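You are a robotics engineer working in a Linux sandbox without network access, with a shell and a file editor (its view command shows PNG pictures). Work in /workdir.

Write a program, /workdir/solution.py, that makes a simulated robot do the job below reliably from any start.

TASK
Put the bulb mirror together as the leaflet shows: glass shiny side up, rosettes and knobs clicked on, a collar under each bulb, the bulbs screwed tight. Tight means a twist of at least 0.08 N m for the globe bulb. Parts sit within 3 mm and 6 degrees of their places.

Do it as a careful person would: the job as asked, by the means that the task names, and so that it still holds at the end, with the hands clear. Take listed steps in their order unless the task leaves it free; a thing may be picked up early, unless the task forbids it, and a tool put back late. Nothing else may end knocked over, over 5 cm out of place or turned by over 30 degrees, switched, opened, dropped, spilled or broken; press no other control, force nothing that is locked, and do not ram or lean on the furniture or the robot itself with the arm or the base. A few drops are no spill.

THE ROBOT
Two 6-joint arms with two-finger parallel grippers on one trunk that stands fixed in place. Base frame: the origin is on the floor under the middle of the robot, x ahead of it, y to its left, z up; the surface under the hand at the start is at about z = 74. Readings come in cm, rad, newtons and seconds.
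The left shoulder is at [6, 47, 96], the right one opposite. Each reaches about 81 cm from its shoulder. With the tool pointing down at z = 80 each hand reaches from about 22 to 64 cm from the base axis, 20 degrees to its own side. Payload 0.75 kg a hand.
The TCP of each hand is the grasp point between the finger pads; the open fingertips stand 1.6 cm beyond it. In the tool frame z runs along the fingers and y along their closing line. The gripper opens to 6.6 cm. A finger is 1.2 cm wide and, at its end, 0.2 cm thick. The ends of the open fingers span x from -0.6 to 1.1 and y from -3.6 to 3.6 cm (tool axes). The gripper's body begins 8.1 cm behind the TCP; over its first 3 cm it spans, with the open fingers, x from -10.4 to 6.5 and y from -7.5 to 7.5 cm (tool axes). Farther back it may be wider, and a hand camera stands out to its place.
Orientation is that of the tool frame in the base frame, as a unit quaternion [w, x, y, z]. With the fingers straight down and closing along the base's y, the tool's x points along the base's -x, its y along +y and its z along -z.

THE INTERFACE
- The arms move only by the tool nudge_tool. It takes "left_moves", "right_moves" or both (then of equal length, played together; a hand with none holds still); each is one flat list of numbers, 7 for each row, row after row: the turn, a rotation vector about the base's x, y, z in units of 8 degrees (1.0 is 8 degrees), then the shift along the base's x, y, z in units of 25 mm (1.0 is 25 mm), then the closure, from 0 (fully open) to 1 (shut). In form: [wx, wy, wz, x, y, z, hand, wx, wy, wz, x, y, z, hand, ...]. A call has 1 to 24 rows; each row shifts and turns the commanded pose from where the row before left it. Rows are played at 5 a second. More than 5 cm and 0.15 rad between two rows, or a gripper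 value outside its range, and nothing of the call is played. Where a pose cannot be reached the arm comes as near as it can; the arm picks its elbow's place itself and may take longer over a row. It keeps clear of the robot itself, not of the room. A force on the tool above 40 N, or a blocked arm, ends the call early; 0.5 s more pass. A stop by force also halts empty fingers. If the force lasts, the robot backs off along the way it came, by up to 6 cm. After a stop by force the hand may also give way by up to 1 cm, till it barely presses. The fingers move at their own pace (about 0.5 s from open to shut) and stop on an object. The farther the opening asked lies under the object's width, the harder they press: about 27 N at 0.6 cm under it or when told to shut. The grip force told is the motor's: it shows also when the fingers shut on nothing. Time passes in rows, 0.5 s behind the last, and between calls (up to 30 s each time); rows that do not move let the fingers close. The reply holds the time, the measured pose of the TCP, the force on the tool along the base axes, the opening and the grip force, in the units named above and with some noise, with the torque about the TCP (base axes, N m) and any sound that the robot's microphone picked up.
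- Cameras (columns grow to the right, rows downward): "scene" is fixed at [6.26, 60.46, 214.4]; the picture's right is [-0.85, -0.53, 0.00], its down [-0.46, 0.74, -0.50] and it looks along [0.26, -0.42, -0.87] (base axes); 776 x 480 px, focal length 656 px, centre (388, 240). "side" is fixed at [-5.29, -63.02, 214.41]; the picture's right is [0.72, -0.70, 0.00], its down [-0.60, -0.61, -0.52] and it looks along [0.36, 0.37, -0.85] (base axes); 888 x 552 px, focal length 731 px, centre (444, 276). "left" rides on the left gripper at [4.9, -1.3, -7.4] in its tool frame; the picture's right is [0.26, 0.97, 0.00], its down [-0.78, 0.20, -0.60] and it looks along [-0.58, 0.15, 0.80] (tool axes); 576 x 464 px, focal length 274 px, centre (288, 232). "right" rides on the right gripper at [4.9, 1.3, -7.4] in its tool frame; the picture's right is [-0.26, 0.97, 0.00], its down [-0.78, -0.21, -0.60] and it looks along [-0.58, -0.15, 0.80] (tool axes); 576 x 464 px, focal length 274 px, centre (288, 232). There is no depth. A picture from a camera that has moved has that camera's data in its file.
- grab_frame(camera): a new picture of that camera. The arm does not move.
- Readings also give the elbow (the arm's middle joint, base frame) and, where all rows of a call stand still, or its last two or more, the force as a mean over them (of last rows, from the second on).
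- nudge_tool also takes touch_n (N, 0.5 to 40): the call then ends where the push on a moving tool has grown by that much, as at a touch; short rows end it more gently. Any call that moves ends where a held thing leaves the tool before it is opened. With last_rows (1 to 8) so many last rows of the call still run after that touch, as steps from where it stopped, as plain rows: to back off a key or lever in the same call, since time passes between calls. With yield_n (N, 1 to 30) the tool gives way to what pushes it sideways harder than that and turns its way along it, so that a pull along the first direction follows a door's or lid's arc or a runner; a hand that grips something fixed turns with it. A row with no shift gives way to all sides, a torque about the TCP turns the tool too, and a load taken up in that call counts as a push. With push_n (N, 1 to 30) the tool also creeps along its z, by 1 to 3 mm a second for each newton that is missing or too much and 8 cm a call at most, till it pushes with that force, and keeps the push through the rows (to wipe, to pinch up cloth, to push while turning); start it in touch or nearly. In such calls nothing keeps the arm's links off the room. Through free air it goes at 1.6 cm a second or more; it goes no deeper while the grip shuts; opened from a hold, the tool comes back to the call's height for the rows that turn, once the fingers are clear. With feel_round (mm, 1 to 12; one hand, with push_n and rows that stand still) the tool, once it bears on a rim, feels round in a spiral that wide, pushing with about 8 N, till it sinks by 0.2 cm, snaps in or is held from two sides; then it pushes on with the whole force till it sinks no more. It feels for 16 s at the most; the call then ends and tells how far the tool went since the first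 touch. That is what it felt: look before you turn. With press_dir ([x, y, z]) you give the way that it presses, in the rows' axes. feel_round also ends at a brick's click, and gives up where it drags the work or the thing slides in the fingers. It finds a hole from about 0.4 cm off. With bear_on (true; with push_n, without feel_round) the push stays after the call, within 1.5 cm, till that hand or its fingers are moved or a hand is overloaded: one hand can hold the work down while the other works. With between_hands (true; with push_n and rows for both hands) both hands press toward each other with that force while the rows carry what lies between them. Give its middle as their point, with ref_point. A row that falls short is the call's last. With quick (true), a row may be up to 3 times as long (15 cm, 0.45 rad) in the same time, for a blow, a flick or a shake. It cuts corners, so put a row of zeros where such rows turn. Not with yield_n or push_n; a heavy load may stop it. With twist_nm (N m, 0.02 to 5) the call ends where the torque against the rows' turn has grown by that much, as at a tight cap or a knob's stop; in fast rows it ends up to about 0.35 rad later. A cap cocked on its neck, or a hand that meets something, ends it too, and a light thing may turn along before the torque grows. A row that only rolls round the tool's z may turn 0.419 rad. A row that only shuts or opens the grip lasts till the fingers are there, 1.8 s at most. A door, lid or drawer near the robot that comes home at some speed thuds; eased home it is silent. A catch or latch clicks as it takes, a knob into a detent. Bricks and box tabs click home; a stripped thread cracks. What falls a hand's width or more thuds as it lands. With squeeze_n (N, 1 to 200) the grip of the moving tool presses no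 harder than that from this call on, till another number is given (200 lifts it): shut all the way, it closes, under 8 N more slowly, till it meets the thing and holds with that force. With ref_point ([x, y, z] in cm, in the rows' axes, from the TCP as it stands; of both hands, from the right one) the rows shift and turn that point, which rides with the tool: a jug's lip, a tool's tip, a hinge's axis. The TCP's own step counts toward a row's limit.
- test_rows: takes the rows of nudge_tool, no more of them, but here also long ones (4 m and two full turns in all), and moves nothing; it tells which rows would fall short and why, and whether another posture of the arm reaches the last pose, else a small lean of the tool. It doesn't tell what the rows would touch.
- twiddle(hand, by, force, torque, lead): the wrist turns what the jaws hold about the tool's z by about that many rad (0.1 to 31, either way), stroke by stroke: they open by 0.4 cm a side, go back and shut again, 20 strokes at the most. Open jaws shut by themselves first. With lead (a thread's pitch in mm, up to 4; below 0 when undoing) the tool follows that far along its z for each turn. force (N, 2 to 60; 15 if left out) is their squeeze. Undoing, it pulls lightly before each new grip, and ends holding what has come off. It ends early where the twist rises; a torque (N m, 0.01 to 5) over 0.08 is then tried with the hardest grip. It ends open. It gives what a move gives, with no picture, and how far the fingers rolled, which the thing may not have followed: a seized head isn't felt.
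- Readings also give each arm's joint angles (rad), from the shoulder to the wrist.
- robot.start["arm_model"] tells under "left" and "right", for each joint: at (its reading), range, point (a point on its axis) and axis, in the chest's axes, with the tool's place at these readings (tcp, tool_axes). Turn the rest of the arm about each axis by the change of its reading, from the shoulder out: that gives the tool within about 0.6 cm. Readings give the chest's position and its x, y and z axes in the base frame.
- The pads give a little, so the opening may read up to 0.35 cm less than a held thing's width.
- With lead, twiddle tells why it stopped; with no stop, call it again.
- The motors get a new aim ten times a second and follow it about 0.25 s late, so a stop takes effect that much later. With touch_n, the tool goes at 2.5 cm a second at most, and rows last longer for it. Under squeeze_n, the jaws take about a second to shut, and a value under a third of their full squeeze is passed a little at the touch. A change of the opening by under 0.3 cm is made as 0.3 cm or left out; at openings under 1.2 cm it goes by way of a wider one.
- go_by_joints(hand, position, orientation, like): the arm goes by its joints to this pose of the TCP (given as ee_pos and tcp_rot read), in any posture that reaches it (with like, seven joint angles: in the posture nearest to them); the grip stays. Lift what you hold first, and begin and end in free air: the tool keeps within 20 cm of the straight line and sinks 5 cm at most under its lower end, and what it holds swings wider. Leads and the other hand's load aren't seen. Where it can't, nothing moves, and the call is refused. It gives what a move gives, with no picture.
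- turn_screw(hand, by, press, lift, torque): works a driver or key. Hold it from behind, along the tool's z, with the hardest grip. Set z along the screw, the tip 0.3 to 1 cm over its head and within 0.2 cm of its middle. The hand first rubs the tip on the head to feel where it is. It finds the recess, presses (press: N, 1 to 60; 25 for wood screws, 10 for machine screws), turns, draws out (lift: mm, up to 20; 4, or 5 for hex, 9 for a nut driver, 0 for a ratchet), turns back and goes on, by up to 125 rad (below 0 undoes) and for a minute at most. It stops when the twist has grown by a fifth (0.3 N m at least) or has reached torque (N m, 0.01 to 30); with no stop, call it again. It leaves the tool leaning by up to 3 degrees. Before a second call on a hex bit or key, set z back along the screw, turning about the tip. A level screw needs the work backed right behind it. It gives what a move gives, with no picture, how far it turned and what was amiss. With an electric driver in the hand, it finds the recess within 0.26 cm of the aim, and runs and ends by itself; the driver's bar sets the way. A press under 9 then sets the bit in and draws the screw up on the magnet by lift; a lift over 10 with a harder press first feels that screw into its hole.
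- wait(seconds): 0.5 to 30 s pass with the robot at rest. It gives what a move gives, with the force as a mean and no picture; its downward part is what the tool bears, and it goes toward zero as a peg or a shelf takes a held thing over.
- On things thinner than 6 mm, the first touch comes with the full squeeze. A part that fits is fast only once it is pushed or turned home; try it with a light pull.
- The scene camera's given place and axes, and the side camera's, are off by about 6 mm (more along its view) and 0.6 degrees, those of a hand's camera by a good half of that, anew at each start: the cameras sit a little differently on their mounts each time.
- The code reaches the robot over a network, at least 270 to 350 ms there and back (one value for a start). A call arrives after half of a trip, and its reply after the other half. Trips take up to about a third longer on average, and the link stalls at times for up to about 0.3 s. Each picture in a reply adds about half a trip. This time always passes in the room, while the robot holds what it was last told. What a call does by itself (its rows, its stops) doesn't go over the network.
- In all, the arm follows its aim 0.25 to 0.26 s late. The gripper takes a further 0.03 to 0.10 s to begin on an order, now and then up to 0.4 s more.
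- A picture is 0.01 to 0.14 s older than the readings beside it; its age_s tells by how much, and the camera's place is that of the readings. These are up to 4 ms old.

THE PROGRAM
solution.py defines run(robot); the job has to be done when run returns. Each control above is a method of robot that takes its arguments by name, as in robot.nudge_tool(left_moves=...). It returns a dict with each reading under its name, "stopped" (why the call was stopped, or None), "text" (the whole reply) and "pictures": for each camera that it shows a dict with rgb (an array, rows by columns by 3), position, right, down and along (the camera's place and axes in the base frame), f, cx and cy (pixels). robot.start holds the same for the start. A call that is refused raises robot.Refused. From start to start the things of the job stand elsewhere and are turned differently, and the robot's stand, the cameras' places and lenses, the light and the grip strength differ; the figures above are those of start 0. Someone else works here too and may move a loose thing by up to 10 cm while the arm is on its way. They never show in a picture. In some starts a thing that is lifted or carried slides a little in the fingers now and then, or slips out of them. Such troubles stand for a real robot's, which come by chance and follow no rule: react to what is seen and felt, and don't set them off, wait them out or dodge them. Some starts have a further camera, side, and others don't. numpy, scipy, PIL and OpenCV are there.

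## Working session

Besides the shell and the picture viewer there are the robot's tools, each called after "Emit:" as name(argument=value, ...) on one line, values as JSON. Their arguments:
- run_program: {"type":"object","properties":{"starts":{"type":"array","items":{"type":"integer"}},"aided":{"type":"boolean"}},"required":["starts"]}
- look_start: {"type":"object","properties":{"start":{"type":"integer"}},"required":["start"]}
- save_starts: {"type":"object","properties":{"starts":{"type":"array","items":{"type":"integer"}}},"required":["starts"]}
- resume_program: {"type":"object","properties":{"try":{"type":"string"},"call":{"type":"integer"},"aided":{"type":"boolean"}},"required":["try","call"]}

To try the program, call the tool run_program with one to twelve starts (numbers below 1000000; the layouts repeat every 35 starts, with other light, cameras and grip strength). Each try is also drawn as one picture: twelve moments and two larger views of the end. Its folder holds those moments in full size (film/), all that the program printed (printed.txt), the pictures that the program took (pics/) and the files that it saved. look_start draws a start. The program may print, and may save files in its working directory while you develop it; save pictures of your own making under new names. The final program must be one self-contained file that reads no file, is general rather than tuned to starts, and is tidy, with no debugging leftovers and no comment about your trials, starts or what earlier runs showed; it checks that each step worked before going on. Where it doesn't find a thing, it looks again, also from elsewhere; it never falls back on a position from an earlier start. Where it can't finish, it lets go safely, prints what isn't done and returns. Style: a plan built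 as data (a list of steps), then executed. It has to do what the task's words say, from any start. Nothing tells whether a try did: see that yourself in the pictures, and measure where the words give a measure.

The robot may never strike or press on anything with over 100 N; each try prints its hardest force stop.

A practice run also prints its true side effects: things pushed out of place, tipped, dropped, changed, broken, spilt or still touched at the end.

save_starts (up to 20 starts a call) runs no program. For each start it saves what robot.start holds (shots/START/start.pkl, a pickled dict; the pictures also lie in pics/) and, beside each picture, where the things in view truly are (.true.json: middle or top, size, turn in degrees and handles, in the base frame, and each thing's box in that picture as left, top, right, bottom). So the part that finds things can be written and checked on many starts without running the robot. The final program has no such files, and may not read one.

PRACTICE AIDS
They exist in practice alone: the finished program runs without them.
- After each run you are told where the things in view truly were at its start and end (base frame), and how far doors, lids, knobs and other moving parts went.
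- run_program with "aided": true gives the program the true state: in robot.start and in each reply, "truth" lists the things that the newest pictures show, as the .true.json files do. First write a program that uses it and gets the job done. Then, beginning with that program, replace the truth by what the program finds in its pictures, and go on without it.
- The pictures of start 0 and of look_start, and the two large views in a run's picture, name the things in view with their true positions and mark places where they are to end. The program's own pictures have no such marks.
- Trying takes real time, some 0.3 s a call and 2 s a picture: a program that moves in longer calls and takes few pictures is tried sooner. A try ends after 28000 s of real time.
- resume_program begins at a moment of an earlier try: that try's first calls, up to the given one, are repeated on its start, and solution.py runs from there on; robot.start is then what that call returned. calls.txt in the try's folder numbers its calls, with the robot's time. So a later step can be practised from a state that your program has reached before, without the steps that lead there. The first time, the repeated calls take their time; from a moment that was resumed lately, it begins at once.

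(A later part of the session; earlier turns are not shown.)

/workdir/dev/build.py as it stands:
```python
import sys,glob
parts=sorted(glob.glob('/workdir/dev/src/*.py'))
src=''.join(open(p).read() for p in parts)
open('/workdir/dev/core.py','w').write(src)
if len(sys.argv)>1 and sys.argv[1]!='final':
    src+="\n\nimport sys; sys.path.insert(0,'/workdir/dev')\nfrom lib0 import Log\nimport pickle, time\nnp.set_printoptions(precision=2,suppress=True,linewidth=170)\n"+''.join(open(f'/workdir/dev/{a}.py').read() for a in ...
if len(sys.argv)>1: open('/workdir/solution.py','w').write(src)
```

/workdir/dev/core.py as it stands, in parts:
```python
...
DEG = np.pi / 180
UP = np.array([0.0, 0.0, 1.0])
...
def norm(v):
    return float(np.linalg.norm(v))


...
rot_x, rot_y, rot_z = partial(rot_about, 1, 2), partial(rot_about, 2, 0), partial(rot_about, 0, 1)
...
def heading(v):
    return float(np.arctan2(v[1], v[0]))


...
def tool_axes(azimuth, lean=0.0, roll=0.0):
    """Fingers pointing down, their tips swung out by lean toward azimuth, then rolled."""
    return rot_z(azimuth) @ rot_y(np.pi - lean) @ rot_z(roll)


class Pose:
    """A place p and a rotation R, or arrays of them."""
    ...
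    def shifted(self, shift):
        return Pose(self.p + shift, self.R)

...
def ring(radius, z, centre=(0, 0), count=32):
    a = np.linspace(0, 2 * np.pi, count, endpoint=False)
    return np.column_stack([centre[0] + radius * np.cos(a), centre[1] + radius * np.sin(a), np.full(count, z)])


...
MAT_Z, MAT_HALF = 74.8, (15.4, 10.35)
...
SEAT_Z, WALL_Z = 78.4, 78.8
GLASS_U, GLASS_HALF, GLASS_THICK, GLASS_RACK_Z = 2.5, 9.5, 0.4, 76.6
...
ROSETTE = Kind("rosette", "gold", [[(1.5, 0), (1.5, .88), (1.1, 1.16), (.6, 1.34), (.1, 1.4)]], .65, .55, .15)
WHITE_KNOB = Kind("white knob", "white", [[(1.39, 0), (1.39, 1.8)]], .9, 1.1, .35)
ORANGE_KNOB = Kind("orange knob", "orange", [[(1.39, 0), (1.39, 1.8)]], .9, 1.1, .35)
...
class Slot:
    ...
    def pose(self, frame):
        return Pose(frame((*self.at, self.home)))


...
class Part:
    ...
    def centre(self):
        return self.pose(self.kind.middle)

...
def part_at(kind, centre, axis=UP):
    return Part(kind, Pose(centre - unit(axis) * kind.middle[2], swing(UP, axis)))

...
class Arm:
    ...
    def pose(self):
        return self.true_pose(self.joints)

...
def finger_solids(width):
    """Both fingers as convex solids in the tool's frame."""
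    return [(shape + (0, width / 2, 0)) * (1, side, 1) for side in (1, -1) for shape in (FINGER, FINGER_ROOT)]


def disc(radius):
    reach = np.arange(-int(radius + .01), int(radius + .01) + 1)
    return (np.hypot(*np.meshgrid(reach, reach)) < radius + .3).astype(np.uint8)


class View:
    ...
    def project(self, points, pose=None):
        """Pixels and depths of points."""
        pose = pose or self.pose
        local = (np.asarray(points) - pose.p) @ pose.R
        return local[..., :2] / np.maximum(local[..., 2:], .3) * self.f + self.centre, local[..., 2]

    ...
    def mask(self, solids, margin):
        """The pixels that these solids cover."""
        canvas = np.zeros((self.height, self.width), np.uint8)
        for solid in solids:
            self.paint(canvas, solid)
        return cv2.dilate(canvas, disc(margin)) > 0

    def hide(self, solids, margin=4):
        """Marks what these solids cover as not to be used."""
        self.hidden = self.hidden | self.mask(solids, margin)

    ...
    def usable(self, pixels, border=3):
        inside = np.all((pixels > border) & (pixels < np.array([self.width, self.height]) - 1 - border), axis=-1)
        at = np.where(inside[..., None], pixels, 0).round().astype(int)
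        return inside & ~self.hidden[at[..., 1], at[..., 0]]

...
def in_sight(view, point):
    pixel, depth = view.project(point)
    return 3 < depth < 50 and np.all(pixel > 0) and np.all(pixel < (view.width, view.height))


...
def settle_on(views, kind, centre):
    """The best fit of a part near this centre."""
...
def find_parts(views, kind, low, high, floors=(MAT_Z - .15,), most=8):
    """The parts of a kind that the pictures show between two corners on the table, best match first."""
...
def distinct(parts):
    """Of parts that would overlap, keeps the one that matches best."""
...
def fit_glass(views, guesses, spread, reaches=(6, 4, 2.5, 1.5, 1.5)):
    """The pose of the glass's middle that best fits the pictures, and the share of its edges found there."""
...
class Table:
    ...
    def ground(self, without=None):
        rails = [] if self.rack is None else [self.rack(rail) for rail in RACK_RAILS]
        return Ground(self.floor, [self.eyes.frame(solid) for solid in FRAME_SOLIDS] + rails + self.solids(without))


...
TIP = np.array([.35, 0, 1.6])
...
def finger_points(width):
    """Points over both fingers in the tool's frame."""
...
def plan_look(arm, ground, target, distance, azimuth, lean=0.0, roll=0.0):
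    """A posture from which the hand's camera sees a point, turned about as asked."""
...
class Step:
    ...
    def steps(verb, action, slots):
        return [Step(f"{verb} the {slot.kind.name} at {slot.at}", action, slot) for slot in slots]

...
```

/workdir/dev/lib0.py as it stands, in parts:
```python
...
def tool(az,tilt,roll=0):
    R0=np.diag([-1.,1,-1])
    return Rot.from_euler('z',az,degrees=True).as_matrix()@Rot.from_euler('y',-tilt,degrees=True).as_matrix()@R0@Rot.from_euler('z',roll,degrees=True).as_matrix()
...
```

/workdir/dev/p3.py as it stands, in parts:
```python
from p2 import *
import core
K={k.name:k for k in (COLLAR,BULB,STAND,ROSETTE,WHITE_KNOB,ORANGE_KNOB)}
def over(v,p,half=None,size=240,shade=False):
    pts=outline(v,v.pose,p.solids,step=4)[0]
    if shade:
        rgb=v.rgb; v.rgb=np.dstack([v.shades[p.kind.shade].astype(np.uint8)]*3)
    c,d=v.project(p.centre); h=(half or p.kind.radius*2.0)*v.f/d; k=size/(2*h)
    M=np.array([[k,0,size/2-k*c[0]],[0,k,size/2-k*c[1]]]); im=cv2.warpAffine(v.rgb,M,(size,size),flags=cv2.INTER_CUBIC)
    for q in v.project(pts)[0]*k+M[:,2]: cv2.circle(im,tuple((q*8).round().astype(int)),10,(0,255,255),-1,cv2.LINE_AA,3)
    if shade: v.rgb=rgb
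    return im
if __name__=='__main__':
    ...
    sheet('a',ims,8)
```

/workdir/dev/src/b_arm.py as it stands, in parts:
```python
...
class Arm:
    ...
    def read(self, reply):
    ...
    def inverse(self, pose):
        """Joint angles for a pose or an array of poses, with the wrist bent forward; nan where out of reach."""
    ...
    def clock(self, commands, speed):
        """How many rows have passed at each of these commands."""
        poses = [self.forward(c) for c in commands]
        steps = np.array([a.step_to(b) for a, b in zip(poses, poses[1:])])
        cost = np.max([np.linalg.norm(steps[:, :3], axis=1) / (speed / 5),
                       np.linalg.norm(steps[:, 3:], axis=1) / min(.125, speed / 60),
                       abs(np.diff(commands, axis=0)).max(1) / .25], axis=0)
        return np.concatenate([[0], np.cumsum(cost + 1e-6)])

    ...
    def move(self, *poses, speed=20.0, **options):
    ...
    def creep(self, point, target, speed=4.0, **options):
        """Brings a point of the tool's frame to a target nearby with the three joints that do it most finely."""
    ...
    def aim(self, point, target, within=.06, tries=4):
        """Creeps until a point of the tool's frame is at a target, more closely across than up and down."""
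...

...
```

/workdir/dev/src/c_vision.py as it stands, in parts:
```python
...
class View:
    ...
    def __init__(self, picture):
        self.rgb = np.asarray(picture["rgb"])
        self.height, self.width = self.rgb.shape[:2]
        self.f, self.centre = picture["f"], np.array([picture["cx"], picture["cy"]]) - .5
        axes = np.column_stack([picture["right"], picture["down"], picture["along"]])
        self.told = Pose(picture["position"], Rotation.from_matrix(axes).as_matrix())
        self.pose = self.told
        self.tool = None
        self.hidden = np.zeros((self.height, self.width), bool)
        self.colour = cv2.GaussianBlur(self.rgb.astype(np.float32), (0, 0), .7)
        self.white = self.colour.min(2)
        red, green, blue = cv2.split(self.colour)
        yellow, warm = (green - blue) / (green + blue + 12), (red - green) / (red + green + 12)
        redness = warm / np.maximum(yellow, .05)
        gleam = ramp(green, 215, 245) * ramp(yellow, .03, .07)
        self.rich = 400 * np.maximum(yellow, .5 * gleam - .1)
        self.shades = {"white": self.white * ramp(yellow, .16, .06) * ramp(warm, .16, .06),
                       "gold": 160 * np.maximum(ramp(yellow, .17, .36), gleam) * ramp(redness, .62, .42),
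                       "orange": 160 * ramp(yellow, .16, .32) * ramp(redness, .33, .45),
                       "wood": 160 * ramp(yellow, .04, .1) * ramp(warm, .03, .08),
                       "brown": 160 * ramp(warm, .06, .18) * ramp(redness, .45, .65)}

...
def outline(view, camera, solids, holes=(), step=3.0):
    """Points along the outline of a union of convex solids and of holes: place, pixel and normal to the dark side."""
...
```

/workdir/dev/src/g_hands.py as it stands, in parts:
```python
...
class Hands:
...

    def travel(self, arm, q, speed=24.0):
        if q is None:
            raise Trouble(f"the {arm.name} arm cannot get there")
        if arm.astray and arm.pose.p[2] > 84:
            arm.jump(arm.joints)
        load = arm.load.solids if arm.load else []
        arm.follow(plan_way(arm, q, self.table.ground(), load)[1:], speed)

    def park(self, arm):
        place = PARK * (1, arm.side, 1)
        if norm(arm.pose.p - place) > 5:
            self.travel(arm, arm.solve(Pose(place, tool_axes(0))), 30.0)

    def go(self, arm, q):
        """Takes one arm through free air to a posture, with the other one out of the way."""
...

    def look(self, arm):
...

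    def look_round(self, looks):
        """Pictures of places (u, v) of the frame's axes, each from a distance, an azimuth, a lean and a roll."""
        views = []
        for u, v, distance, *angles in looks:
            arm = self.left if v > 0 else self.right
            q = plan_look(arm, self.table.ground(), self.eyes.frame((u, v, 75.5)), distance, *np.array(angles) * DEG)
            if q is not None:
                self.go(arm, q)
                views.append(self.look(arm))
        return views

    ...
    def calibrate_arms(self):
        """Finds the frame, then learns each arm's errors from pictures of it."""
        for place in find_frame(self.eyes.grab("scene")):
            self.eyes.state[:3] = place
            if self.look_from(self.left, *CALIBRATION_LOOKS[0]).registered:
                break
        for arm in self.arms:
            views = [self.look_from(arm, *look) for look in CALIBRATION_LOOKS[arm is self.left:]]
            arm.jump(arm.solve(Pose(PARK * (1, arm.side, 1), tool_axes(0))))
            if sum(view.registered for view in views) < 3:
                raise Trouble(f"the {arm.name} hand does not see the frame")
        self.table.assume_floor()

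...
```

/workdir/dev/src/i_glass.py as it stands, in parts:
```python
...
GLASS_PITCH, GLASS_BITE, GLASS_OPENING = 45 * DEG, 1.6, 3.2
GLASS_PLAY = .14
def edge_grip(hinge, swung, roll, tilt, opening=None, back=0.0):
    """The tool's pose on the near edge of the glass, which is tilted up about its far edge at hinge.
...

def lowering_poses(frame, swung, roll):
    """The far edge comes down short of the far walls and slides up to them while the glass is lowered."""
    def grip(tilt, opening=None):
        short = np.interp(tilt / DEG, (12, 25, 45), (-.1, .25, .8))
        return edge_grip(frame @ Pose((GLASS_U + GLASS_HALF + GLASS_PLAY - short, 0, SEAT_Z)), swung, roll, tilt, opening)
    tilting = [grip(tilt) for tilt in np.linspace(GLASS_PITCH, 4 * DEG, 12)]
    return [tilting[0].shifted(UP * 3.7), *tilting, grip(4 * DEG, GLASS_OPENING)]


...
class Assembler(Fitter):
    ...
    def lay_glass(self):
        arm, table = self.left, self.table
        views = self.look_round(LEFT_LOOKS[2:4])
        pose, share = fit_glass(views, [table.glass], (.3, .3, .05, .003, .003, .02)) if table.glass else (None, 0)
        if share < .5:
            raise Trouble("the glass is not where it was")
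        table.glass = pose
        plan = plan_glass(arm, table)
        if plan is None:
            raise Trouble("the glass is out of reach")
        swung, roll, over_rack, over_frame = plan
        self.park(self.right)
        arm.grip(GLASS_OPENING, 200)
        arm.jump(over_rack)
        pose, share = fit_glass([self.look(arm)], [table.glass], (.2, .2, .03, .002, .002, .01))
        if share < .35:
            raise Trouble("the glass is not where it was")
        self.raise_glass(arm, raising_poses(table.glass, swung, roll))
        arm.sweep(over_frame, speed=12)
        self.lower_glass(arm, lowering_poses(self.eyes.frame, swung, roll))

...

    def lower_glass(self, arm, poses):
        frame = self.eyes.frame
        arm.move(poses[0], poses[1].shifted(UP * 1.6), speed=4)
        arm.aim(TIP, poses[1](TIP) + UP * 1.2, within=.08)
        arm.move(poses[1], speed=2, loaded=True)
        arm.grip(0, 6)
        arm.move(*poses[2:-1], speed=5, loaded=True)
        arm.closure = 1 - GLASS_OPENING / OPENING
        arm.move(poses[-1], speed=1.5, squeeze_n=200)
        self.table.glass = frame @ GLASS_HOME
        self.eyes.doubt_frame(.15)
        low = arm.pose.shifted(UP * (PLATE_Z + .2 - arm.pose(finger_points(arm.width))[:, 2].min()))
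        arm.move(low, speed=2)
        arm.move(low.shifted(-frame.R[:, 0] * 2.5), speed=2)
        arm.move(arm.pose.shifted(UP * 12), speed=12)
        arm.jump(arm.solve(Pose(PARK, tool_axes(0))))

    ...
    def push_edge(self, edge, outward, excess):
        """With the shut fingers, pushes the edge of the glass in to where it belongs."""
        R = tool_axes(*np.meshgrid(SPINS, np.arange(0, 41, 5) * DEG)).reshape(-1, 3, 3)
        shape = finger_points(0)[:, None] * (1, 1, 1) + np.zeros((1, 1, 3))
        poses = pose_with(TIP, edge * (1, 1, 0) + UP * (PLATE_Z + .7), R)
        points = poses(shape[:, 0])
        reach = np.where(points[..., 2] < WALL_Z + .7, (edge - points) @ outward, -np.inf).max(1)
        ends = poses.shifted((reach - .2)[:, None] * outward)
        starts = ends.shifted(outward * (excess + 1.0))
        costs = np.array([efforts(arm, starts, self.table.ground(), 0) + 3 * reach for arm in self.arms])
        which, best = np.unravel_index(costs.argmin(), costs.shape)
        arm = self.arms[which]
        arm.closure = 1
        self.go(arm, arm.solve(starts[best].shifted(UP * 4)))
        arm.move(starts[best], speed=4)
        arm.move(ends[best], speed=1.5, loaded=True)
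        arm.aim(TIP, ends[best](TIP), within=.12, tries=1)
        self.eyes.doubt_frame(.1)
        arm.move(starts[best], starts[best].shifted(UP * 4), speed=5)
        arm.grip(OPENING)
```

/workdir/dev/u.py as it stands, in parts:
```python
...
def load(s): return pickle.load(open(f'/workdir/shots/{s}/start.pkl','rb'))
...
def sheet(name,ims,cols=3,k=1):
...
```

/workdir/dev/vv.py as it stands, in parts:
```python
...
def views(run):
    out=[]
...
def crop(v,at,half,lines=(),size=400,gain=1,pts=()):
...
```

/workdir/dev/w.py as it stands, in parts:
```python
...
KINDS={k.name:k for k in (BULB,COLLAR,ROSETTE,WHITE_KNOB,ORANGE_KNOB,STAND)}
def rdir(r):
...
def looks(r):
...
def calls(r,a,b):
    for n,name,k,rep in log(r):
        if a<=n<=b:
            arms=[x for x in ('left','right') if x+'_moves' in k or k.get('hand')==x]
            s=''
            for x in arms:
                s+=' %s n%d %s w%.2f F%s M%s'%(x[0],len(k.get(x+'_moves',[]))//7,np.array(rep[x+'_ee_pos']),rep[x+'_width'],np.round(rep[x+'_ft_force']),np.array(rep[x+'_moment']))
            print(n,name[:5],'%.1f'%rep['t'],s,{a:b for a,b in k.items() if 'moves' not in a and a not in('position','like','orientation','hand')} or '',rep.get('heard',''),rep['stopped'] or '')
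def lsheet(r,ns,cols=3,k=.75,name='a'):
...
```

View /workdir/v/a.png

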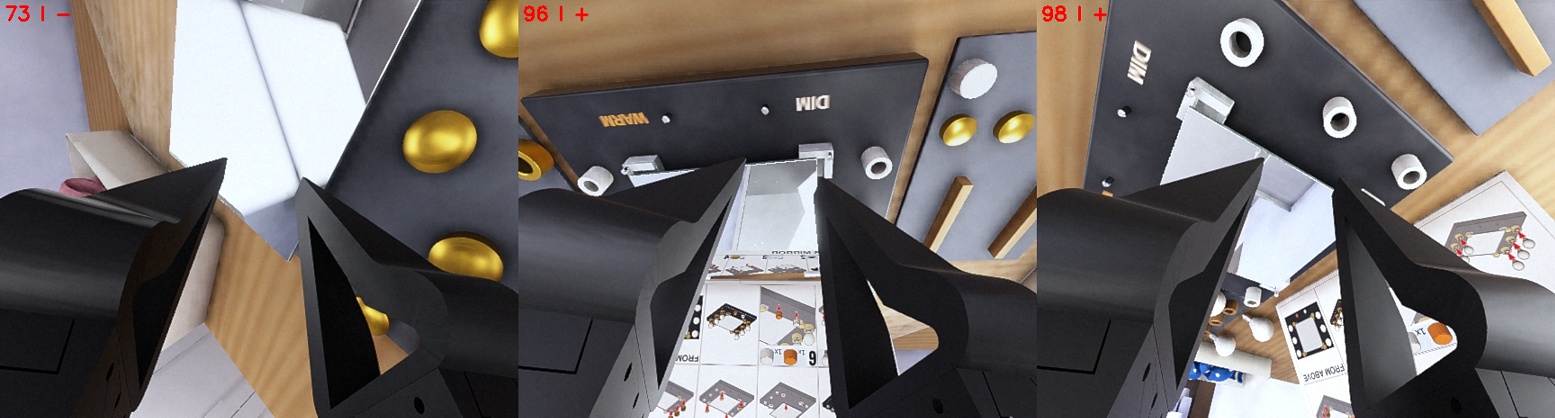

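```bash
cd /workdir/dev; sed -i "s/'%.1f'%rep\['t'\]/'%.1f'%rep.get('t',0)/" w.py; cat > q1.py <<'EOF'
from w import *
ims=[]
for r in ('17_35','17_36'):
    V=[v for v in looks(r)]
    S=pickle.load(open(rdir(r)+'/cp3.pkl','rb'))[1]
    L=[Part(KINDS[n],Pose(*p),m) for n,p,m in S['loose']]
    W=[p for p in L if p.kind is WHITE_KNOB][0]
    O=[p for p in L if p.kind is ORANGE_KNOB] or [min([p for p in L if p.kind is ROSETTE],key=lambda p:p.match)]
    for P in (W,O[0]):
        print(P.pose.p,P.axis)
        vs=sorted([v for v in V if in_sight(v,P.centre) and v.usable(v.project(P.centre)[0],30)],key=lambda v:v.project(P.centre)[1])[:4]
        K=part_at(WHITE_KNOB,np.array([*P.centre[:2],MAT_Z+.9]))
        ims+=[crop(v,P.centre,2.6,[K.pose(ring(1.39,0)),K.pose(ring(1.39,1.8))],300) for v in vs]+[np.zeros((300,300,3),np.uint8)]*(4-len(vs))
sheet('a',ims,4)
EOF
python3 q1.py
```

```text
[33.12 17.51 74.8 ] [0. 0. 1.]
[30.81 35.66 74.8 ] [0. 0. 1.]
[28.47 21.33 74.48] [-0.34  0.02  0.94]
[28.65 28.21 74.46] [-0.35 -0.06  0.93]
```

View /workdir/v/a.png

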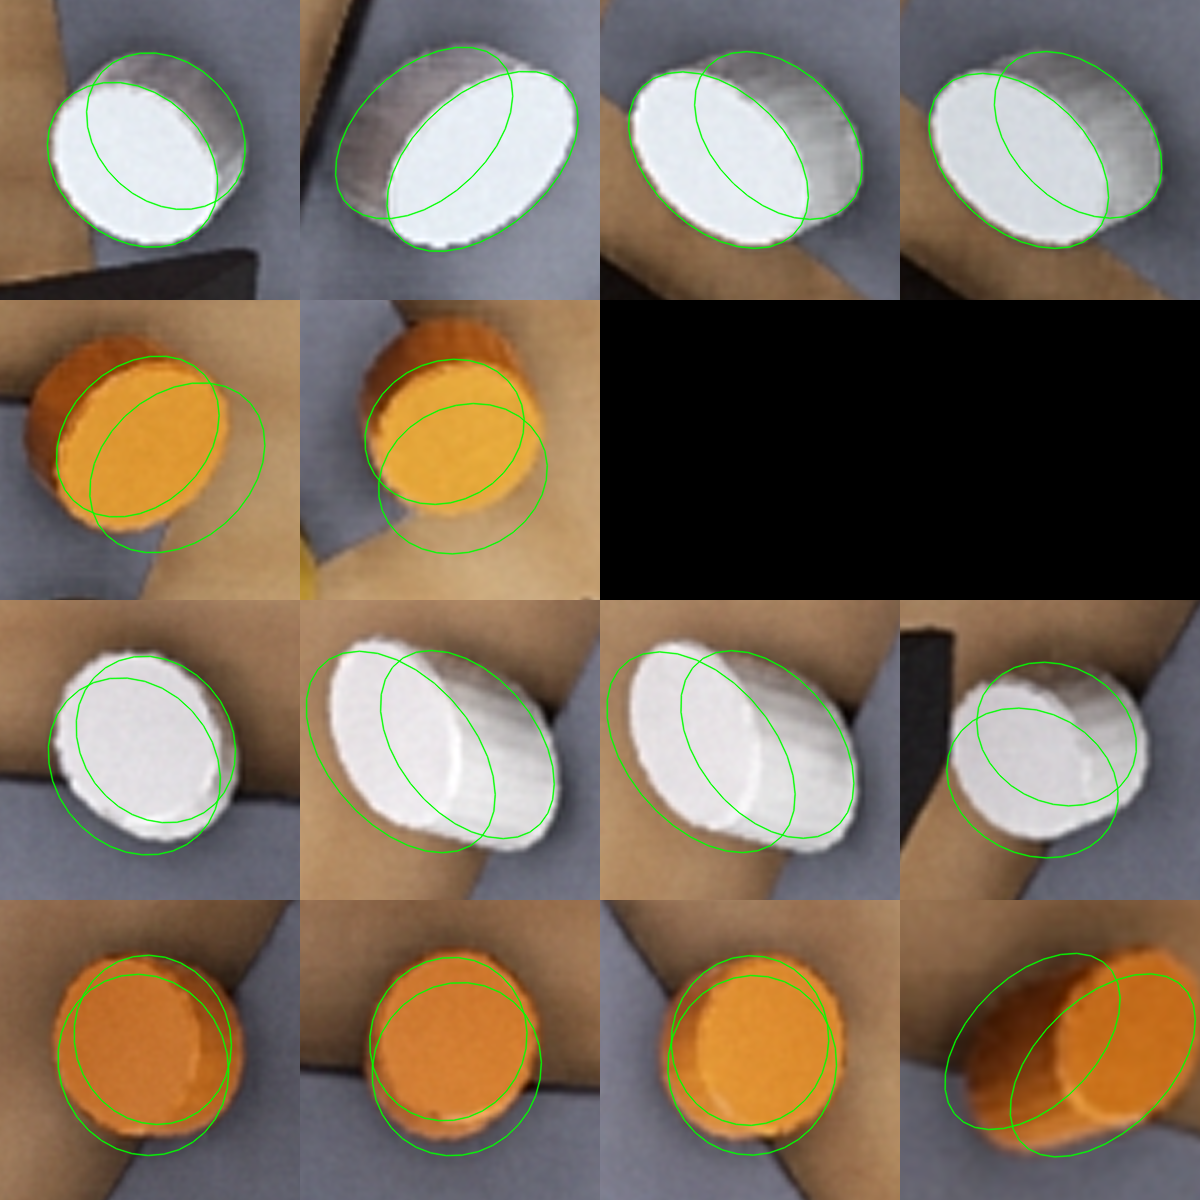

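```bash
cd /workdir/dev; cat p9.py | head -40; cat > q2.py <<'EOF'
from w import *
import glob
sets=[(os.path.basename(d),[v for v in views(os.path.basename(d))[12:] if v.arm=='left']) for d in sorted(glob.glob('/workdir/runs/014_*')) if '351' not in d]
sets+=[(r,[v for v in looks(r)[12:17]]) for r in ('17_35','17_36')]
for name,V in sets:
    for v in V: v.hide([v.tool(s) for s in finger_solids(v.opening)])
    fr=V[-1].frame; low,high=fr.p[:2]+(-24,17),fr.p[:2]+(35,58)
    A=find_parts(V,ROSETTE,low,high); B=find_parts(V,ORANGE_KNOB,low,high)
    out=[]
    for p in distinct([p for p in A+B if p.match>.45]):
        a=settle_on(V,ROSETTE,p.centre); b=settle_on(V,ORANGE_KNOB,p.centre)
        q=max(a,b,key=lambda x:x.match)
        px=np.vstack([v.colour[(cv2.erode(v.mask(q.solids,0).astype(np.uint8),disc(2))>0)&~v.hidden] for v in V])
        r,g,bl=px.T; y=(g-bl)/(g+bl+12); w=(r-g)/(r+g+12)
        hue=np.median((g-bl)/np.maximum(r-bl,1))
        out.append('%s %.2f/%.2f red %.2f hue %.2f'%(p.kind.name[0],a.match,b.match,np.median(w/np.maximum(y,.05)),hue))
    print(name[-3:],len(V),' | '.join(out))
EOF
python3 q2.py
```

```text
from p3 import *
import types
A=pickle.load(open('parts.pkl','rb'))
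def world(s):
    L,R,F=survey(s); G=find_glass(L,F.p[:2]+(-22,10),F.p[:2]+(34,58),77.0); P,m=fit_glass(L,G,[.4,.4,.15,.003,.003,.03])
    V=views(f'014_start{s}')
    for v in V: v.hide([v.tool(x) for x in finger_solids(6.6)])
    T=Table(types.SimpleNamespace(frame=F)); T.loose=distinct([Part(K[n],Pose(p,Rr),m) for n,p,Rr,m in A[s] if m>.5 and n!='stand'])+[Part(K[n],Pose(p,Rr),m) for n,p,Rr,m in A[s] if m>.3 and n=='stand']
    T.glass=P; T.rack=Pose(P.p*(1,1,0),P.R)
    t0=time.time(); T.floor=map_floor(V,F,T.solids()+[F(FRAME_SOLIDS[0])]+[F(x) for x in SOCKET_SOLIDS]); print(s,'%.1f'%(time.time()-t0),end=' ')
    return T
def draw(H):
    im=cv2.applyColorMap((np.sqrt(np.clip(H-74,0,30)/30)*255).astype(np.uint8),cv2.COLORMAP_TURBO)[...,::-1]; return im[::-1,::-1]
if __name__=='__main__':
    W={s:world(s) for s in S}; pickle.dump({s:(T.eyes.frame,T.floor,[(p.kind.name,p.pose,p.match) for p in T.loose],T.glass,T.rack) for s,T in W.items()},open('worlds.pkl','wb'))
    sheet('a',[draw(T.ground().heights) for T in W.values()],3,.9)
350 4 o 0.88/0.96 red 0.44 hue 0.54 | r 1.00/0.04 red 0.26 hue 0.70 | r 0.96/0.13 red 0.25 hue 0.71 | r 0.97/0.04 red 0.26 hue 0.69 | r 0.96/0.02 red 0.28 hue 0.67
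352 4 r 1.00/0.00 red 0.24 hue 0.72 | r 0.97/0.00 red 0.22 hue 0.73 | r 0.96/0.00 red 0.25 hue 0.71 | r 0.95/0.00 red 0.23 hue 0.73 | o 0.29/0.96 red 0.56 hue 0.49
354 4 r 0.98/0.00 red 0.27 hue 0.69 | r 0.95/0.00 red 0.25 hue 0.70 | r 0.94/0.00 red 0.26 hue 0.69 | r 0.77/0.11 red 0.32 hue 0.64 | o 0.30/0.93 red 0.53 hue 0.50
358 4 r 0.99/0.00 red 0.25 hue 0.70 | r 0.95/0.00 red 0.27 hue 0.69 | o 0.17/0.94 red 0.62 hue 0.48 | r 0.94/0.00 red 0.25 hue 0.71 | r 0.94/0.00 red 0.26 hue 0.70
359 4 r 1.00/0.00 red 0.28 hue 0.68 | o 0.74/0.99 red 0.51 hue 0.55 | r 0.96/0.09 red 0.27 hue 0.68 | r 0.95/0.01 red 0.26 hue 0.70 | r 0.95/0.09 red 0.25 hue 0.71
360 4 r 0.99/0.01 red 0.29 hue 0.67 | o 0.00/0.97 red 0.58 hue 0.49 | r 0.97/0.12 red 0.27 hue 0.68 | r 0.93/0.00 red 0.28 hue 0.68 | r 0.76/0.08 red 0.35 hue 0.61
361 4 o 0.75/0.98 red 0.46 hue 0.54 | r 0.98/0.00 red 0.25 hue 0.71 | r 0.96/0.00 red 0.24 hue 0.71 | r 0.93/0.00 red 0.24 hue 0.71 | r 0.93/0.00 red 0.25 hue 0.71
365 4 r 1.00/0.00 red 0.27 hue 0.69 | r 0.98/0.00 red 0.26 hue 0.70 | r 0.97/0.00 red 0.24 hue 0.72 | o 0.51/0.95 red 0.50 hue 0.52 | r 0.97/0.02 red 0.24 hue 0.72
366 4 o 0.81/0.99 red 0.48 hue 0.56 | r 0.99/0.00 red 0.25 hue 0.71 | r 0.97/0.00 red 0.25 hue 0.71 | r 0.95/0.00 red 0.24 hue 0.72 | r 0.96/0.00 red 0.24 hue 0.72
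370 4 r 0.99/0.03 red 0.30 hue 0.66 | o 0.77/1.00 red 0.49 hue 0.52 | r 0.91/0.00 red 0.29 hue 0.67 | r 0.92/0.01 red 0.28 hue 0.68 | r 0.56/0.12 red 0.37 hue 0.60
384 4 o 0.71/0.99 red 0.46 hue 0.57 | r 0.97/0.00 red 0.26 hue 0.69 | r 0.93/0.00 red 0.24 hue 0.71 | r 0.97/0.00 red 0.23 hue 0.73 | r 0.92/0.00 red 0.24 hue 0.71
_35 5 r 0.96/0.00 red 0.21 hue 0.74 | r 0.97/0.00 red 0.23 hue 0.72 | r 0.97/0.00 red 0.21 hue 0.75 | r 0.94/0.00 red 0.23 hue 0.73 | r 0.77/0.51 red 0.42 hue 0.57
_36 5 r 0.98/0.00 red 0.25 hue 0.71 | r 0.96/0.00 red 0.24 hue 0.72 | r 0.95/0.01 red 0.23 hue 0.72 | r 0.93/0.00 red 0.24 hue 0.72 | o 0.19/0.83 red 0.62 hue 0.46
```

```bash
cd /workdir/dev; sed -i 's/ramp(redness, .33, .45)/ramp(redness, .24, .36)/' src/c_vision.py; python3 build.py; cat >> q2.py <<'EOF'
        
EOF
cat > q3.py <<'EOF'
from w import *
import glob
sets=[(os.path.basename(d),[v for v in views(os.path.basename(d))[12:] if v.arm=='left']) for d in sorted(glob.glob('/workdir/runs/014_*')) if d[-3:] in ('354','360','370')]
ims=[]
for name,V in sets:
    for v in V: v.hide([v.tool(s) for s in finger_solids(v.opening)])
    fr=V[-1].frame; low,high=fr.p[:2]+(-24,17),fr.p[:2]+(35,58)
    P=find_parts(V,ROSETTE,low,high); P=[p for p in P if p.match<.85]; P=[p for p in P if settle_on(V,ORANGE_KNOB,p.centre).match<.85][0]
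    print(P.pose.p,P.axis,P.match)
    ims+=[crop(v,P.centre,2.6,[],300,pts=[outline(v,v.pose,P.solids)[0]]) for v in V]
sheet('a',ims,4)
EOF
python3 q2.py | sed 's/ red [0-9.]* hue [0-9.]*//g'; python3 q3.py
```

```text
350 4 o 0.88/0.96 | r 1.00/0.48 | r 0.96/0.36 | r 0.97/0.41 | r 0.96/0.77
352 4 r 1.00/0.13 | r 0.97/0.09 | r 0.96/0.10 | r 0.95/0.10 | o 0.29/0.96
354 4 r 0.98/0.27 | r 0.95/0.30 | r 0.94/0.33 | r 0.77/0.40 | o 0.30/0.93
358 4 r 0.99/0.32 | r 0.95/0.43 | o 0.17/0.94 | r 0.94/0.27 | r 0.94/0.25
359 4 r 1.00/0.37 | o 0.74/1.00 | r 0.96/0.48 | r 0.95/0.39 | r 0.95/0.41
360 4 r 0.99/0.63 | o 0.00/0.97 | r 0.97/0.41 | r 0.93/0.54 | r 0.76/0.16
361 4 o 0.75/0.98 | r 0.98/0.24 | r 0.96/0.26 | r 0.93/0.26 | r 0.93/0.24
365 4 r 1.00/0.29 | r 0.98/0.30 | r 0.97/0.30 | o 0.51/0.95 | r 0.97/0.26
366 4 o 0.81/0.99 | r 0.99/0.25 | r 0.97/0.24 | r 0.95/0.28 | r 0.96/0.22
370 4 r 0.99/0.67 | o 0.77/1.00 | r 0.91/0.63 | r 0.92/0.62 | r 0.56/0.21
384 4 o 0.69/0.98 | r 0.97/0.31 | r 0.93/0.22 | r 0.97/0.13 | r 0.92/0.35
_35 5 o 0.73/1.00 | r 0.96/0.11 | r 0.97/0.12 | r 0.97/0.15 | r 0.94/0.06
_36 5 r 0.98/0.15 | r 0.96/0.18 | r 0.95/0.19 | r 0.93/0.16 | o 0.19/0.83Traceback (most recent call last):
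  File "/workdir/dev/q3.py", line 8, in <module>
    P=find_parts(V,ROSETTE,low,high); P=[p for p in P if p.match<.85]; P=[p for p in P if settle_on(V,ORANGE_KNOB,p.centre).match<.85][0]
                                                                         ~~~~~~~~~~~~~~~~~~~~~~~~~~~~~~~~~~~~~~~~~~~~~~~~~~~~~~~~~~~~~^^^
IndexError: list index out of range
```

View /workdir/v/a.png

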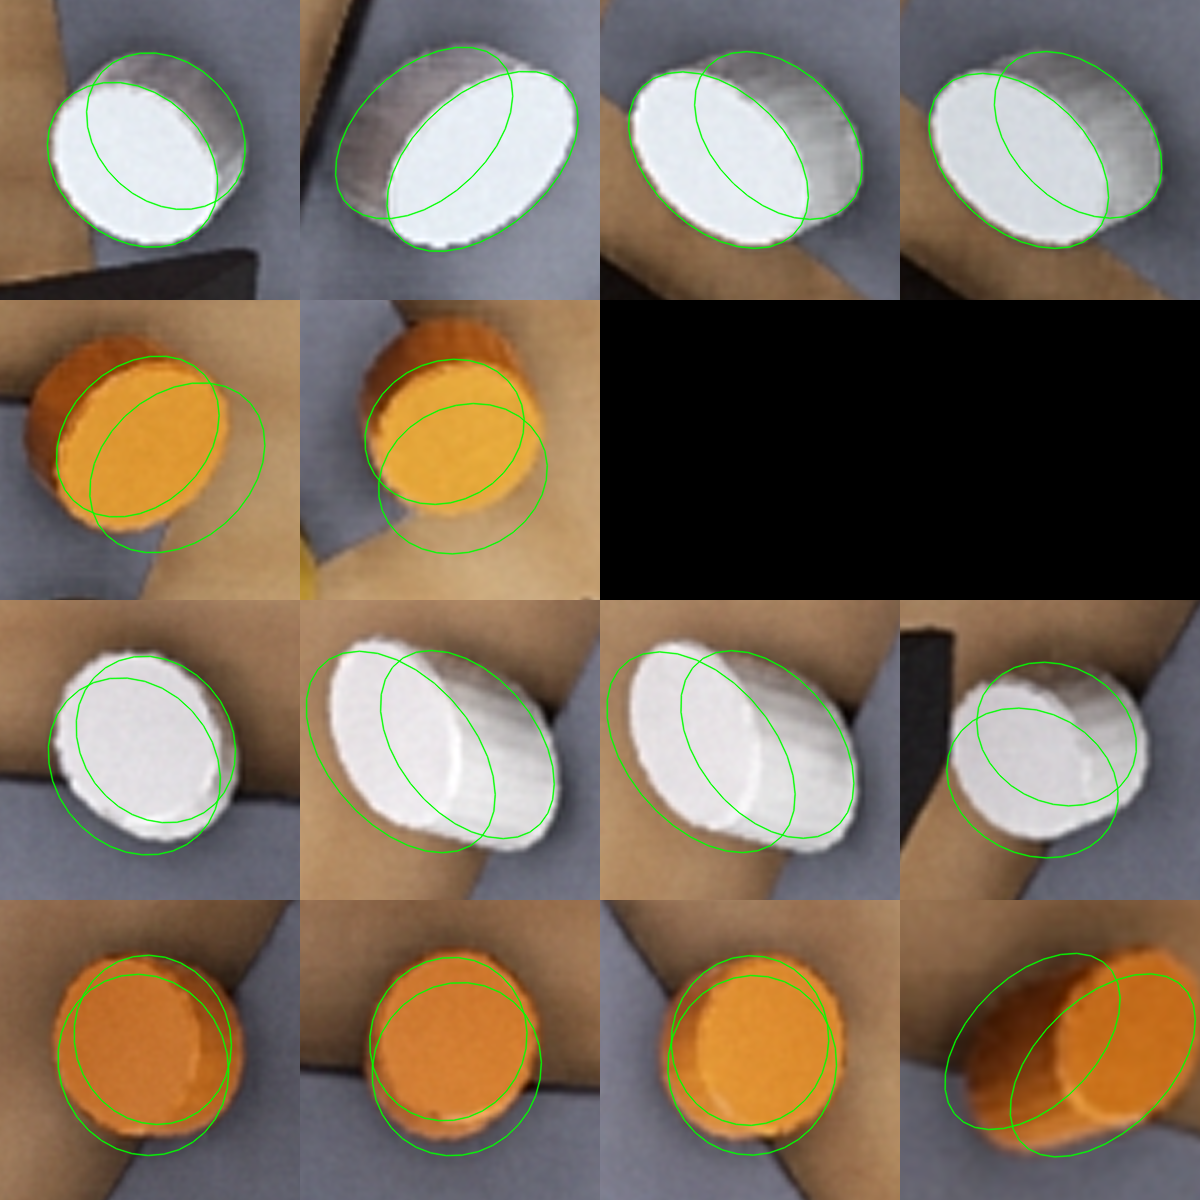

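```bash
cd /workdir/dev; sed -i 's/P=find_parts(V,ROSETTE,low,high); P=.*/P=min([p for p in distinct(find_parts(V,ROSETTE,low,high)+find_parts(V,ORANGE_KNOB,low,high)) if p.match>.45],key=lambda p:p.match)/; s/300,pts/220,pts/' q3.py; python3 q3.py
```

```text
[31.62 34.8  74.37] [ 0.03 -0.01  1.  ] 0.9
[30.31 25.6  74.75] [ 0.01 -0.48  0.87] 0.7379911037375924
[55.36 25.84 74.78] [-0.03 -0.42  0.91] 0.539530712836268
```

View /workdir/v/a.png

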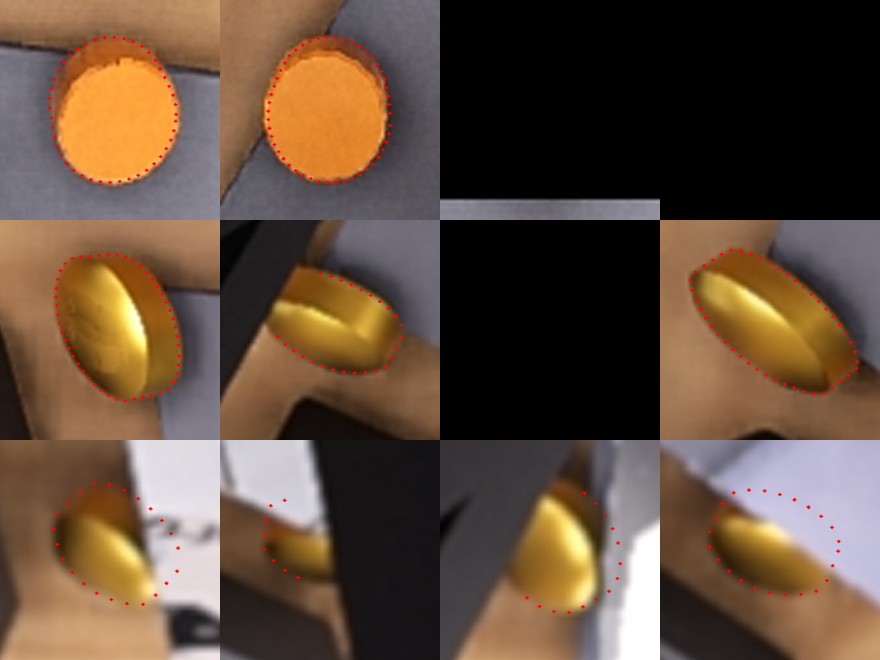

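```bash
cd /workdir/dev; python3 - <<'EOF'
import re
def sub(f,a,b,n=1):
    s=open('src/'+f).read(); assert a in s,(f,a); open('src/'+f,'w').write(s.replace(a,b) if n==0 else s.replace(a,b,n))
sub('g_hands.py',"tool_axes(0))), 30.0)","tool_axes(0))))")
sub('b_arm.py',"np.linalg.norm(steps[:, :3], axis=1) / (speed / 5)","np.linalg.norm(steps[:, :3], axis=1) / min(4.5, speed / 5)")
sub('g_hands.py',"def travel(self, arm, q, speed=24.0):","def travel(self, arm, q, speed=26.0):")
sub('g_hands.py',"""            if q is not None:
                self.go(arm, q)
""","""            if q is not None:
                arm.closure = arm.closure if arm.load else 0
                self.go(arm, q)
""")
sub('i_glass.py','''def lowering_poses(frame, swung, roll):
    """The far edge comes down short of the far walls and slides up to them while the glass is lowered."""
    def grip(tilt, opening=None):
        short = np.interp(tilt / DEG, (12, 25, 45), (-.1, .25, .8))
        return edge_grip(frame @ Pose((GLASS_U + GLASS_HALF + GLASS_PLAY - short, 0, SEAT_Z)), swung, roll, tilt, opening)
''','''def hinge_at(frame, tilt):
    """The far edge comes down short of the far walls and slides up to them while the glass is lowered."""
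    short = np.interp(tilt / DEG, (12, 25, 45), (-.1, .25, .7))
    return frame @ Pose((GLASS_U + GLASS_HALF + GLASS_PLAY - short, 0, SEAT_Z))


def tilted_glass(frame, tilt):
    return hinge_at(frame, tilt) @ Pose(R=rot_y(tilt)) @ Pose((-GLASS_HALF, 0, GLASS_THICK / 2))


def lowering_poses(frame, swung, roll, slip=Pose()):
    """From above the frame, down and to where the fingers open; slip is how the glass sits off its place in them."""
    def grip(tilt, opening=None):
        glass = tilted_glass(frame, tilt)
        return glass @ slip.inverse() @ glass.inverse() @ edge_grip(hinge_at(frame, tilt), swung, roll, tilt, opening)
''')
sub('i_glass.py',"self.lower_glass(arm, lowering_poses(self.eyes.frame, swung, roll))","self.lower_glass(arm, swung, roll)")
sub('i_glass.py','''    def lower_glass(self, arm, poses):
        frame = self.eyes.frame
        arm.move(poses[0], poses[1].shifted(UP * 1.6), speed=4)
        arm.aim(TIP, poses[1](TIP) + UP * 1.2, within=.08)
        arm.move(poses[1], speed=2, loaded=True)
''','''    def hanging_glass(self, meant):
        """Where the right hand's camera sees the glass, which is meant to hang at this pose."""
        self.table.glass = meant
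        view = self.look(self.right)
        pivot = meant @ Pose((-GLASS_HALF, 0, 0))
        guesses = [pivot @ Pose((x, y, 0), rot_y(turn)) @ Pose((GLASS_HALF, 0, 0))
                   for x in (0, -.6, .6) for y in (0, -.6, .6) for turn in (0, .04)]
        seen, share = fit_glass([view], guesses, (.5, .5, .5, .03, .03, .04))
        return seen if share > .5 else meant

    def lower_glass(self, arm, swung, roll):
        slip, wanted = Pose(), tilted_glass(self.eyes.frame, GLASS_PITCH)
        held = lowering_poses(self.eyes.frame, swung, roll)[1].inverse() @ wanted
        self.table.glass = arm.pose @ held
        self.travel(self.right, plan_look(self.right, self.table.ground(), self.eyes.frame((3, -4, 80)), 33, 75 * DEG, 10 * DEG))
        for height in (2.0, 1.3):
            arm.move(lowering_poses(self.eyes.frame, swung, roll, slip)[1].shifted(UP * height), speed=4)
            seen = (arm.pose @ held).inverse() @ self.hanging_glass(arm.pose @ held @ slip)
            slip = Pose(seen.p * (1, 1, 0), rot_z(heading(seen.R[:, 0])))
        frame = self.eyes.frame
        poses = lowering_poses(frame, swung, roll, slip)
        far = (held @ seen)((GLASS_HALF, 0, -GLASS_THICK / 2))
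        arm.aim(far, hinge_at(frame, GLASS_PITCH).p + UP * .6, within=.06)
        arm.creep(far, hinge_at(frame, GLASS_PITCH).p - UP * .2, speed=2, loaded=True)
''')
sub('i_glass.py',"""        shape = finger_points(0)[:, None] * (1, 1, 1) + np.zeros((1, 1, 3))
""","")
sub('i_glass.py',"poses(shape[:, 0])","poses(finger_points(0))")
EOF
cat > ed.py <<'EOF'
def sub(f,a,b,n=1):
    p='/workdir/dev/'+(f if f=='h0.py' else 'src/'+f); s=open(p).read(); assert a in s,(f,a); open(p,'w').write(s.replace(a,b) if n==0 else s.replace(a,b,n))
def between(f,a,b,new):
    p='/workdir/dev/src/'+f; s=open(p).read(); i=s.index(a); j=s.index(b,i) if b else len(s); open(p,'w').write(s[:i]+new+s[j:])
EOF
python3 build.py h0; python3 -c "import core"
```

```text
(no output)
```

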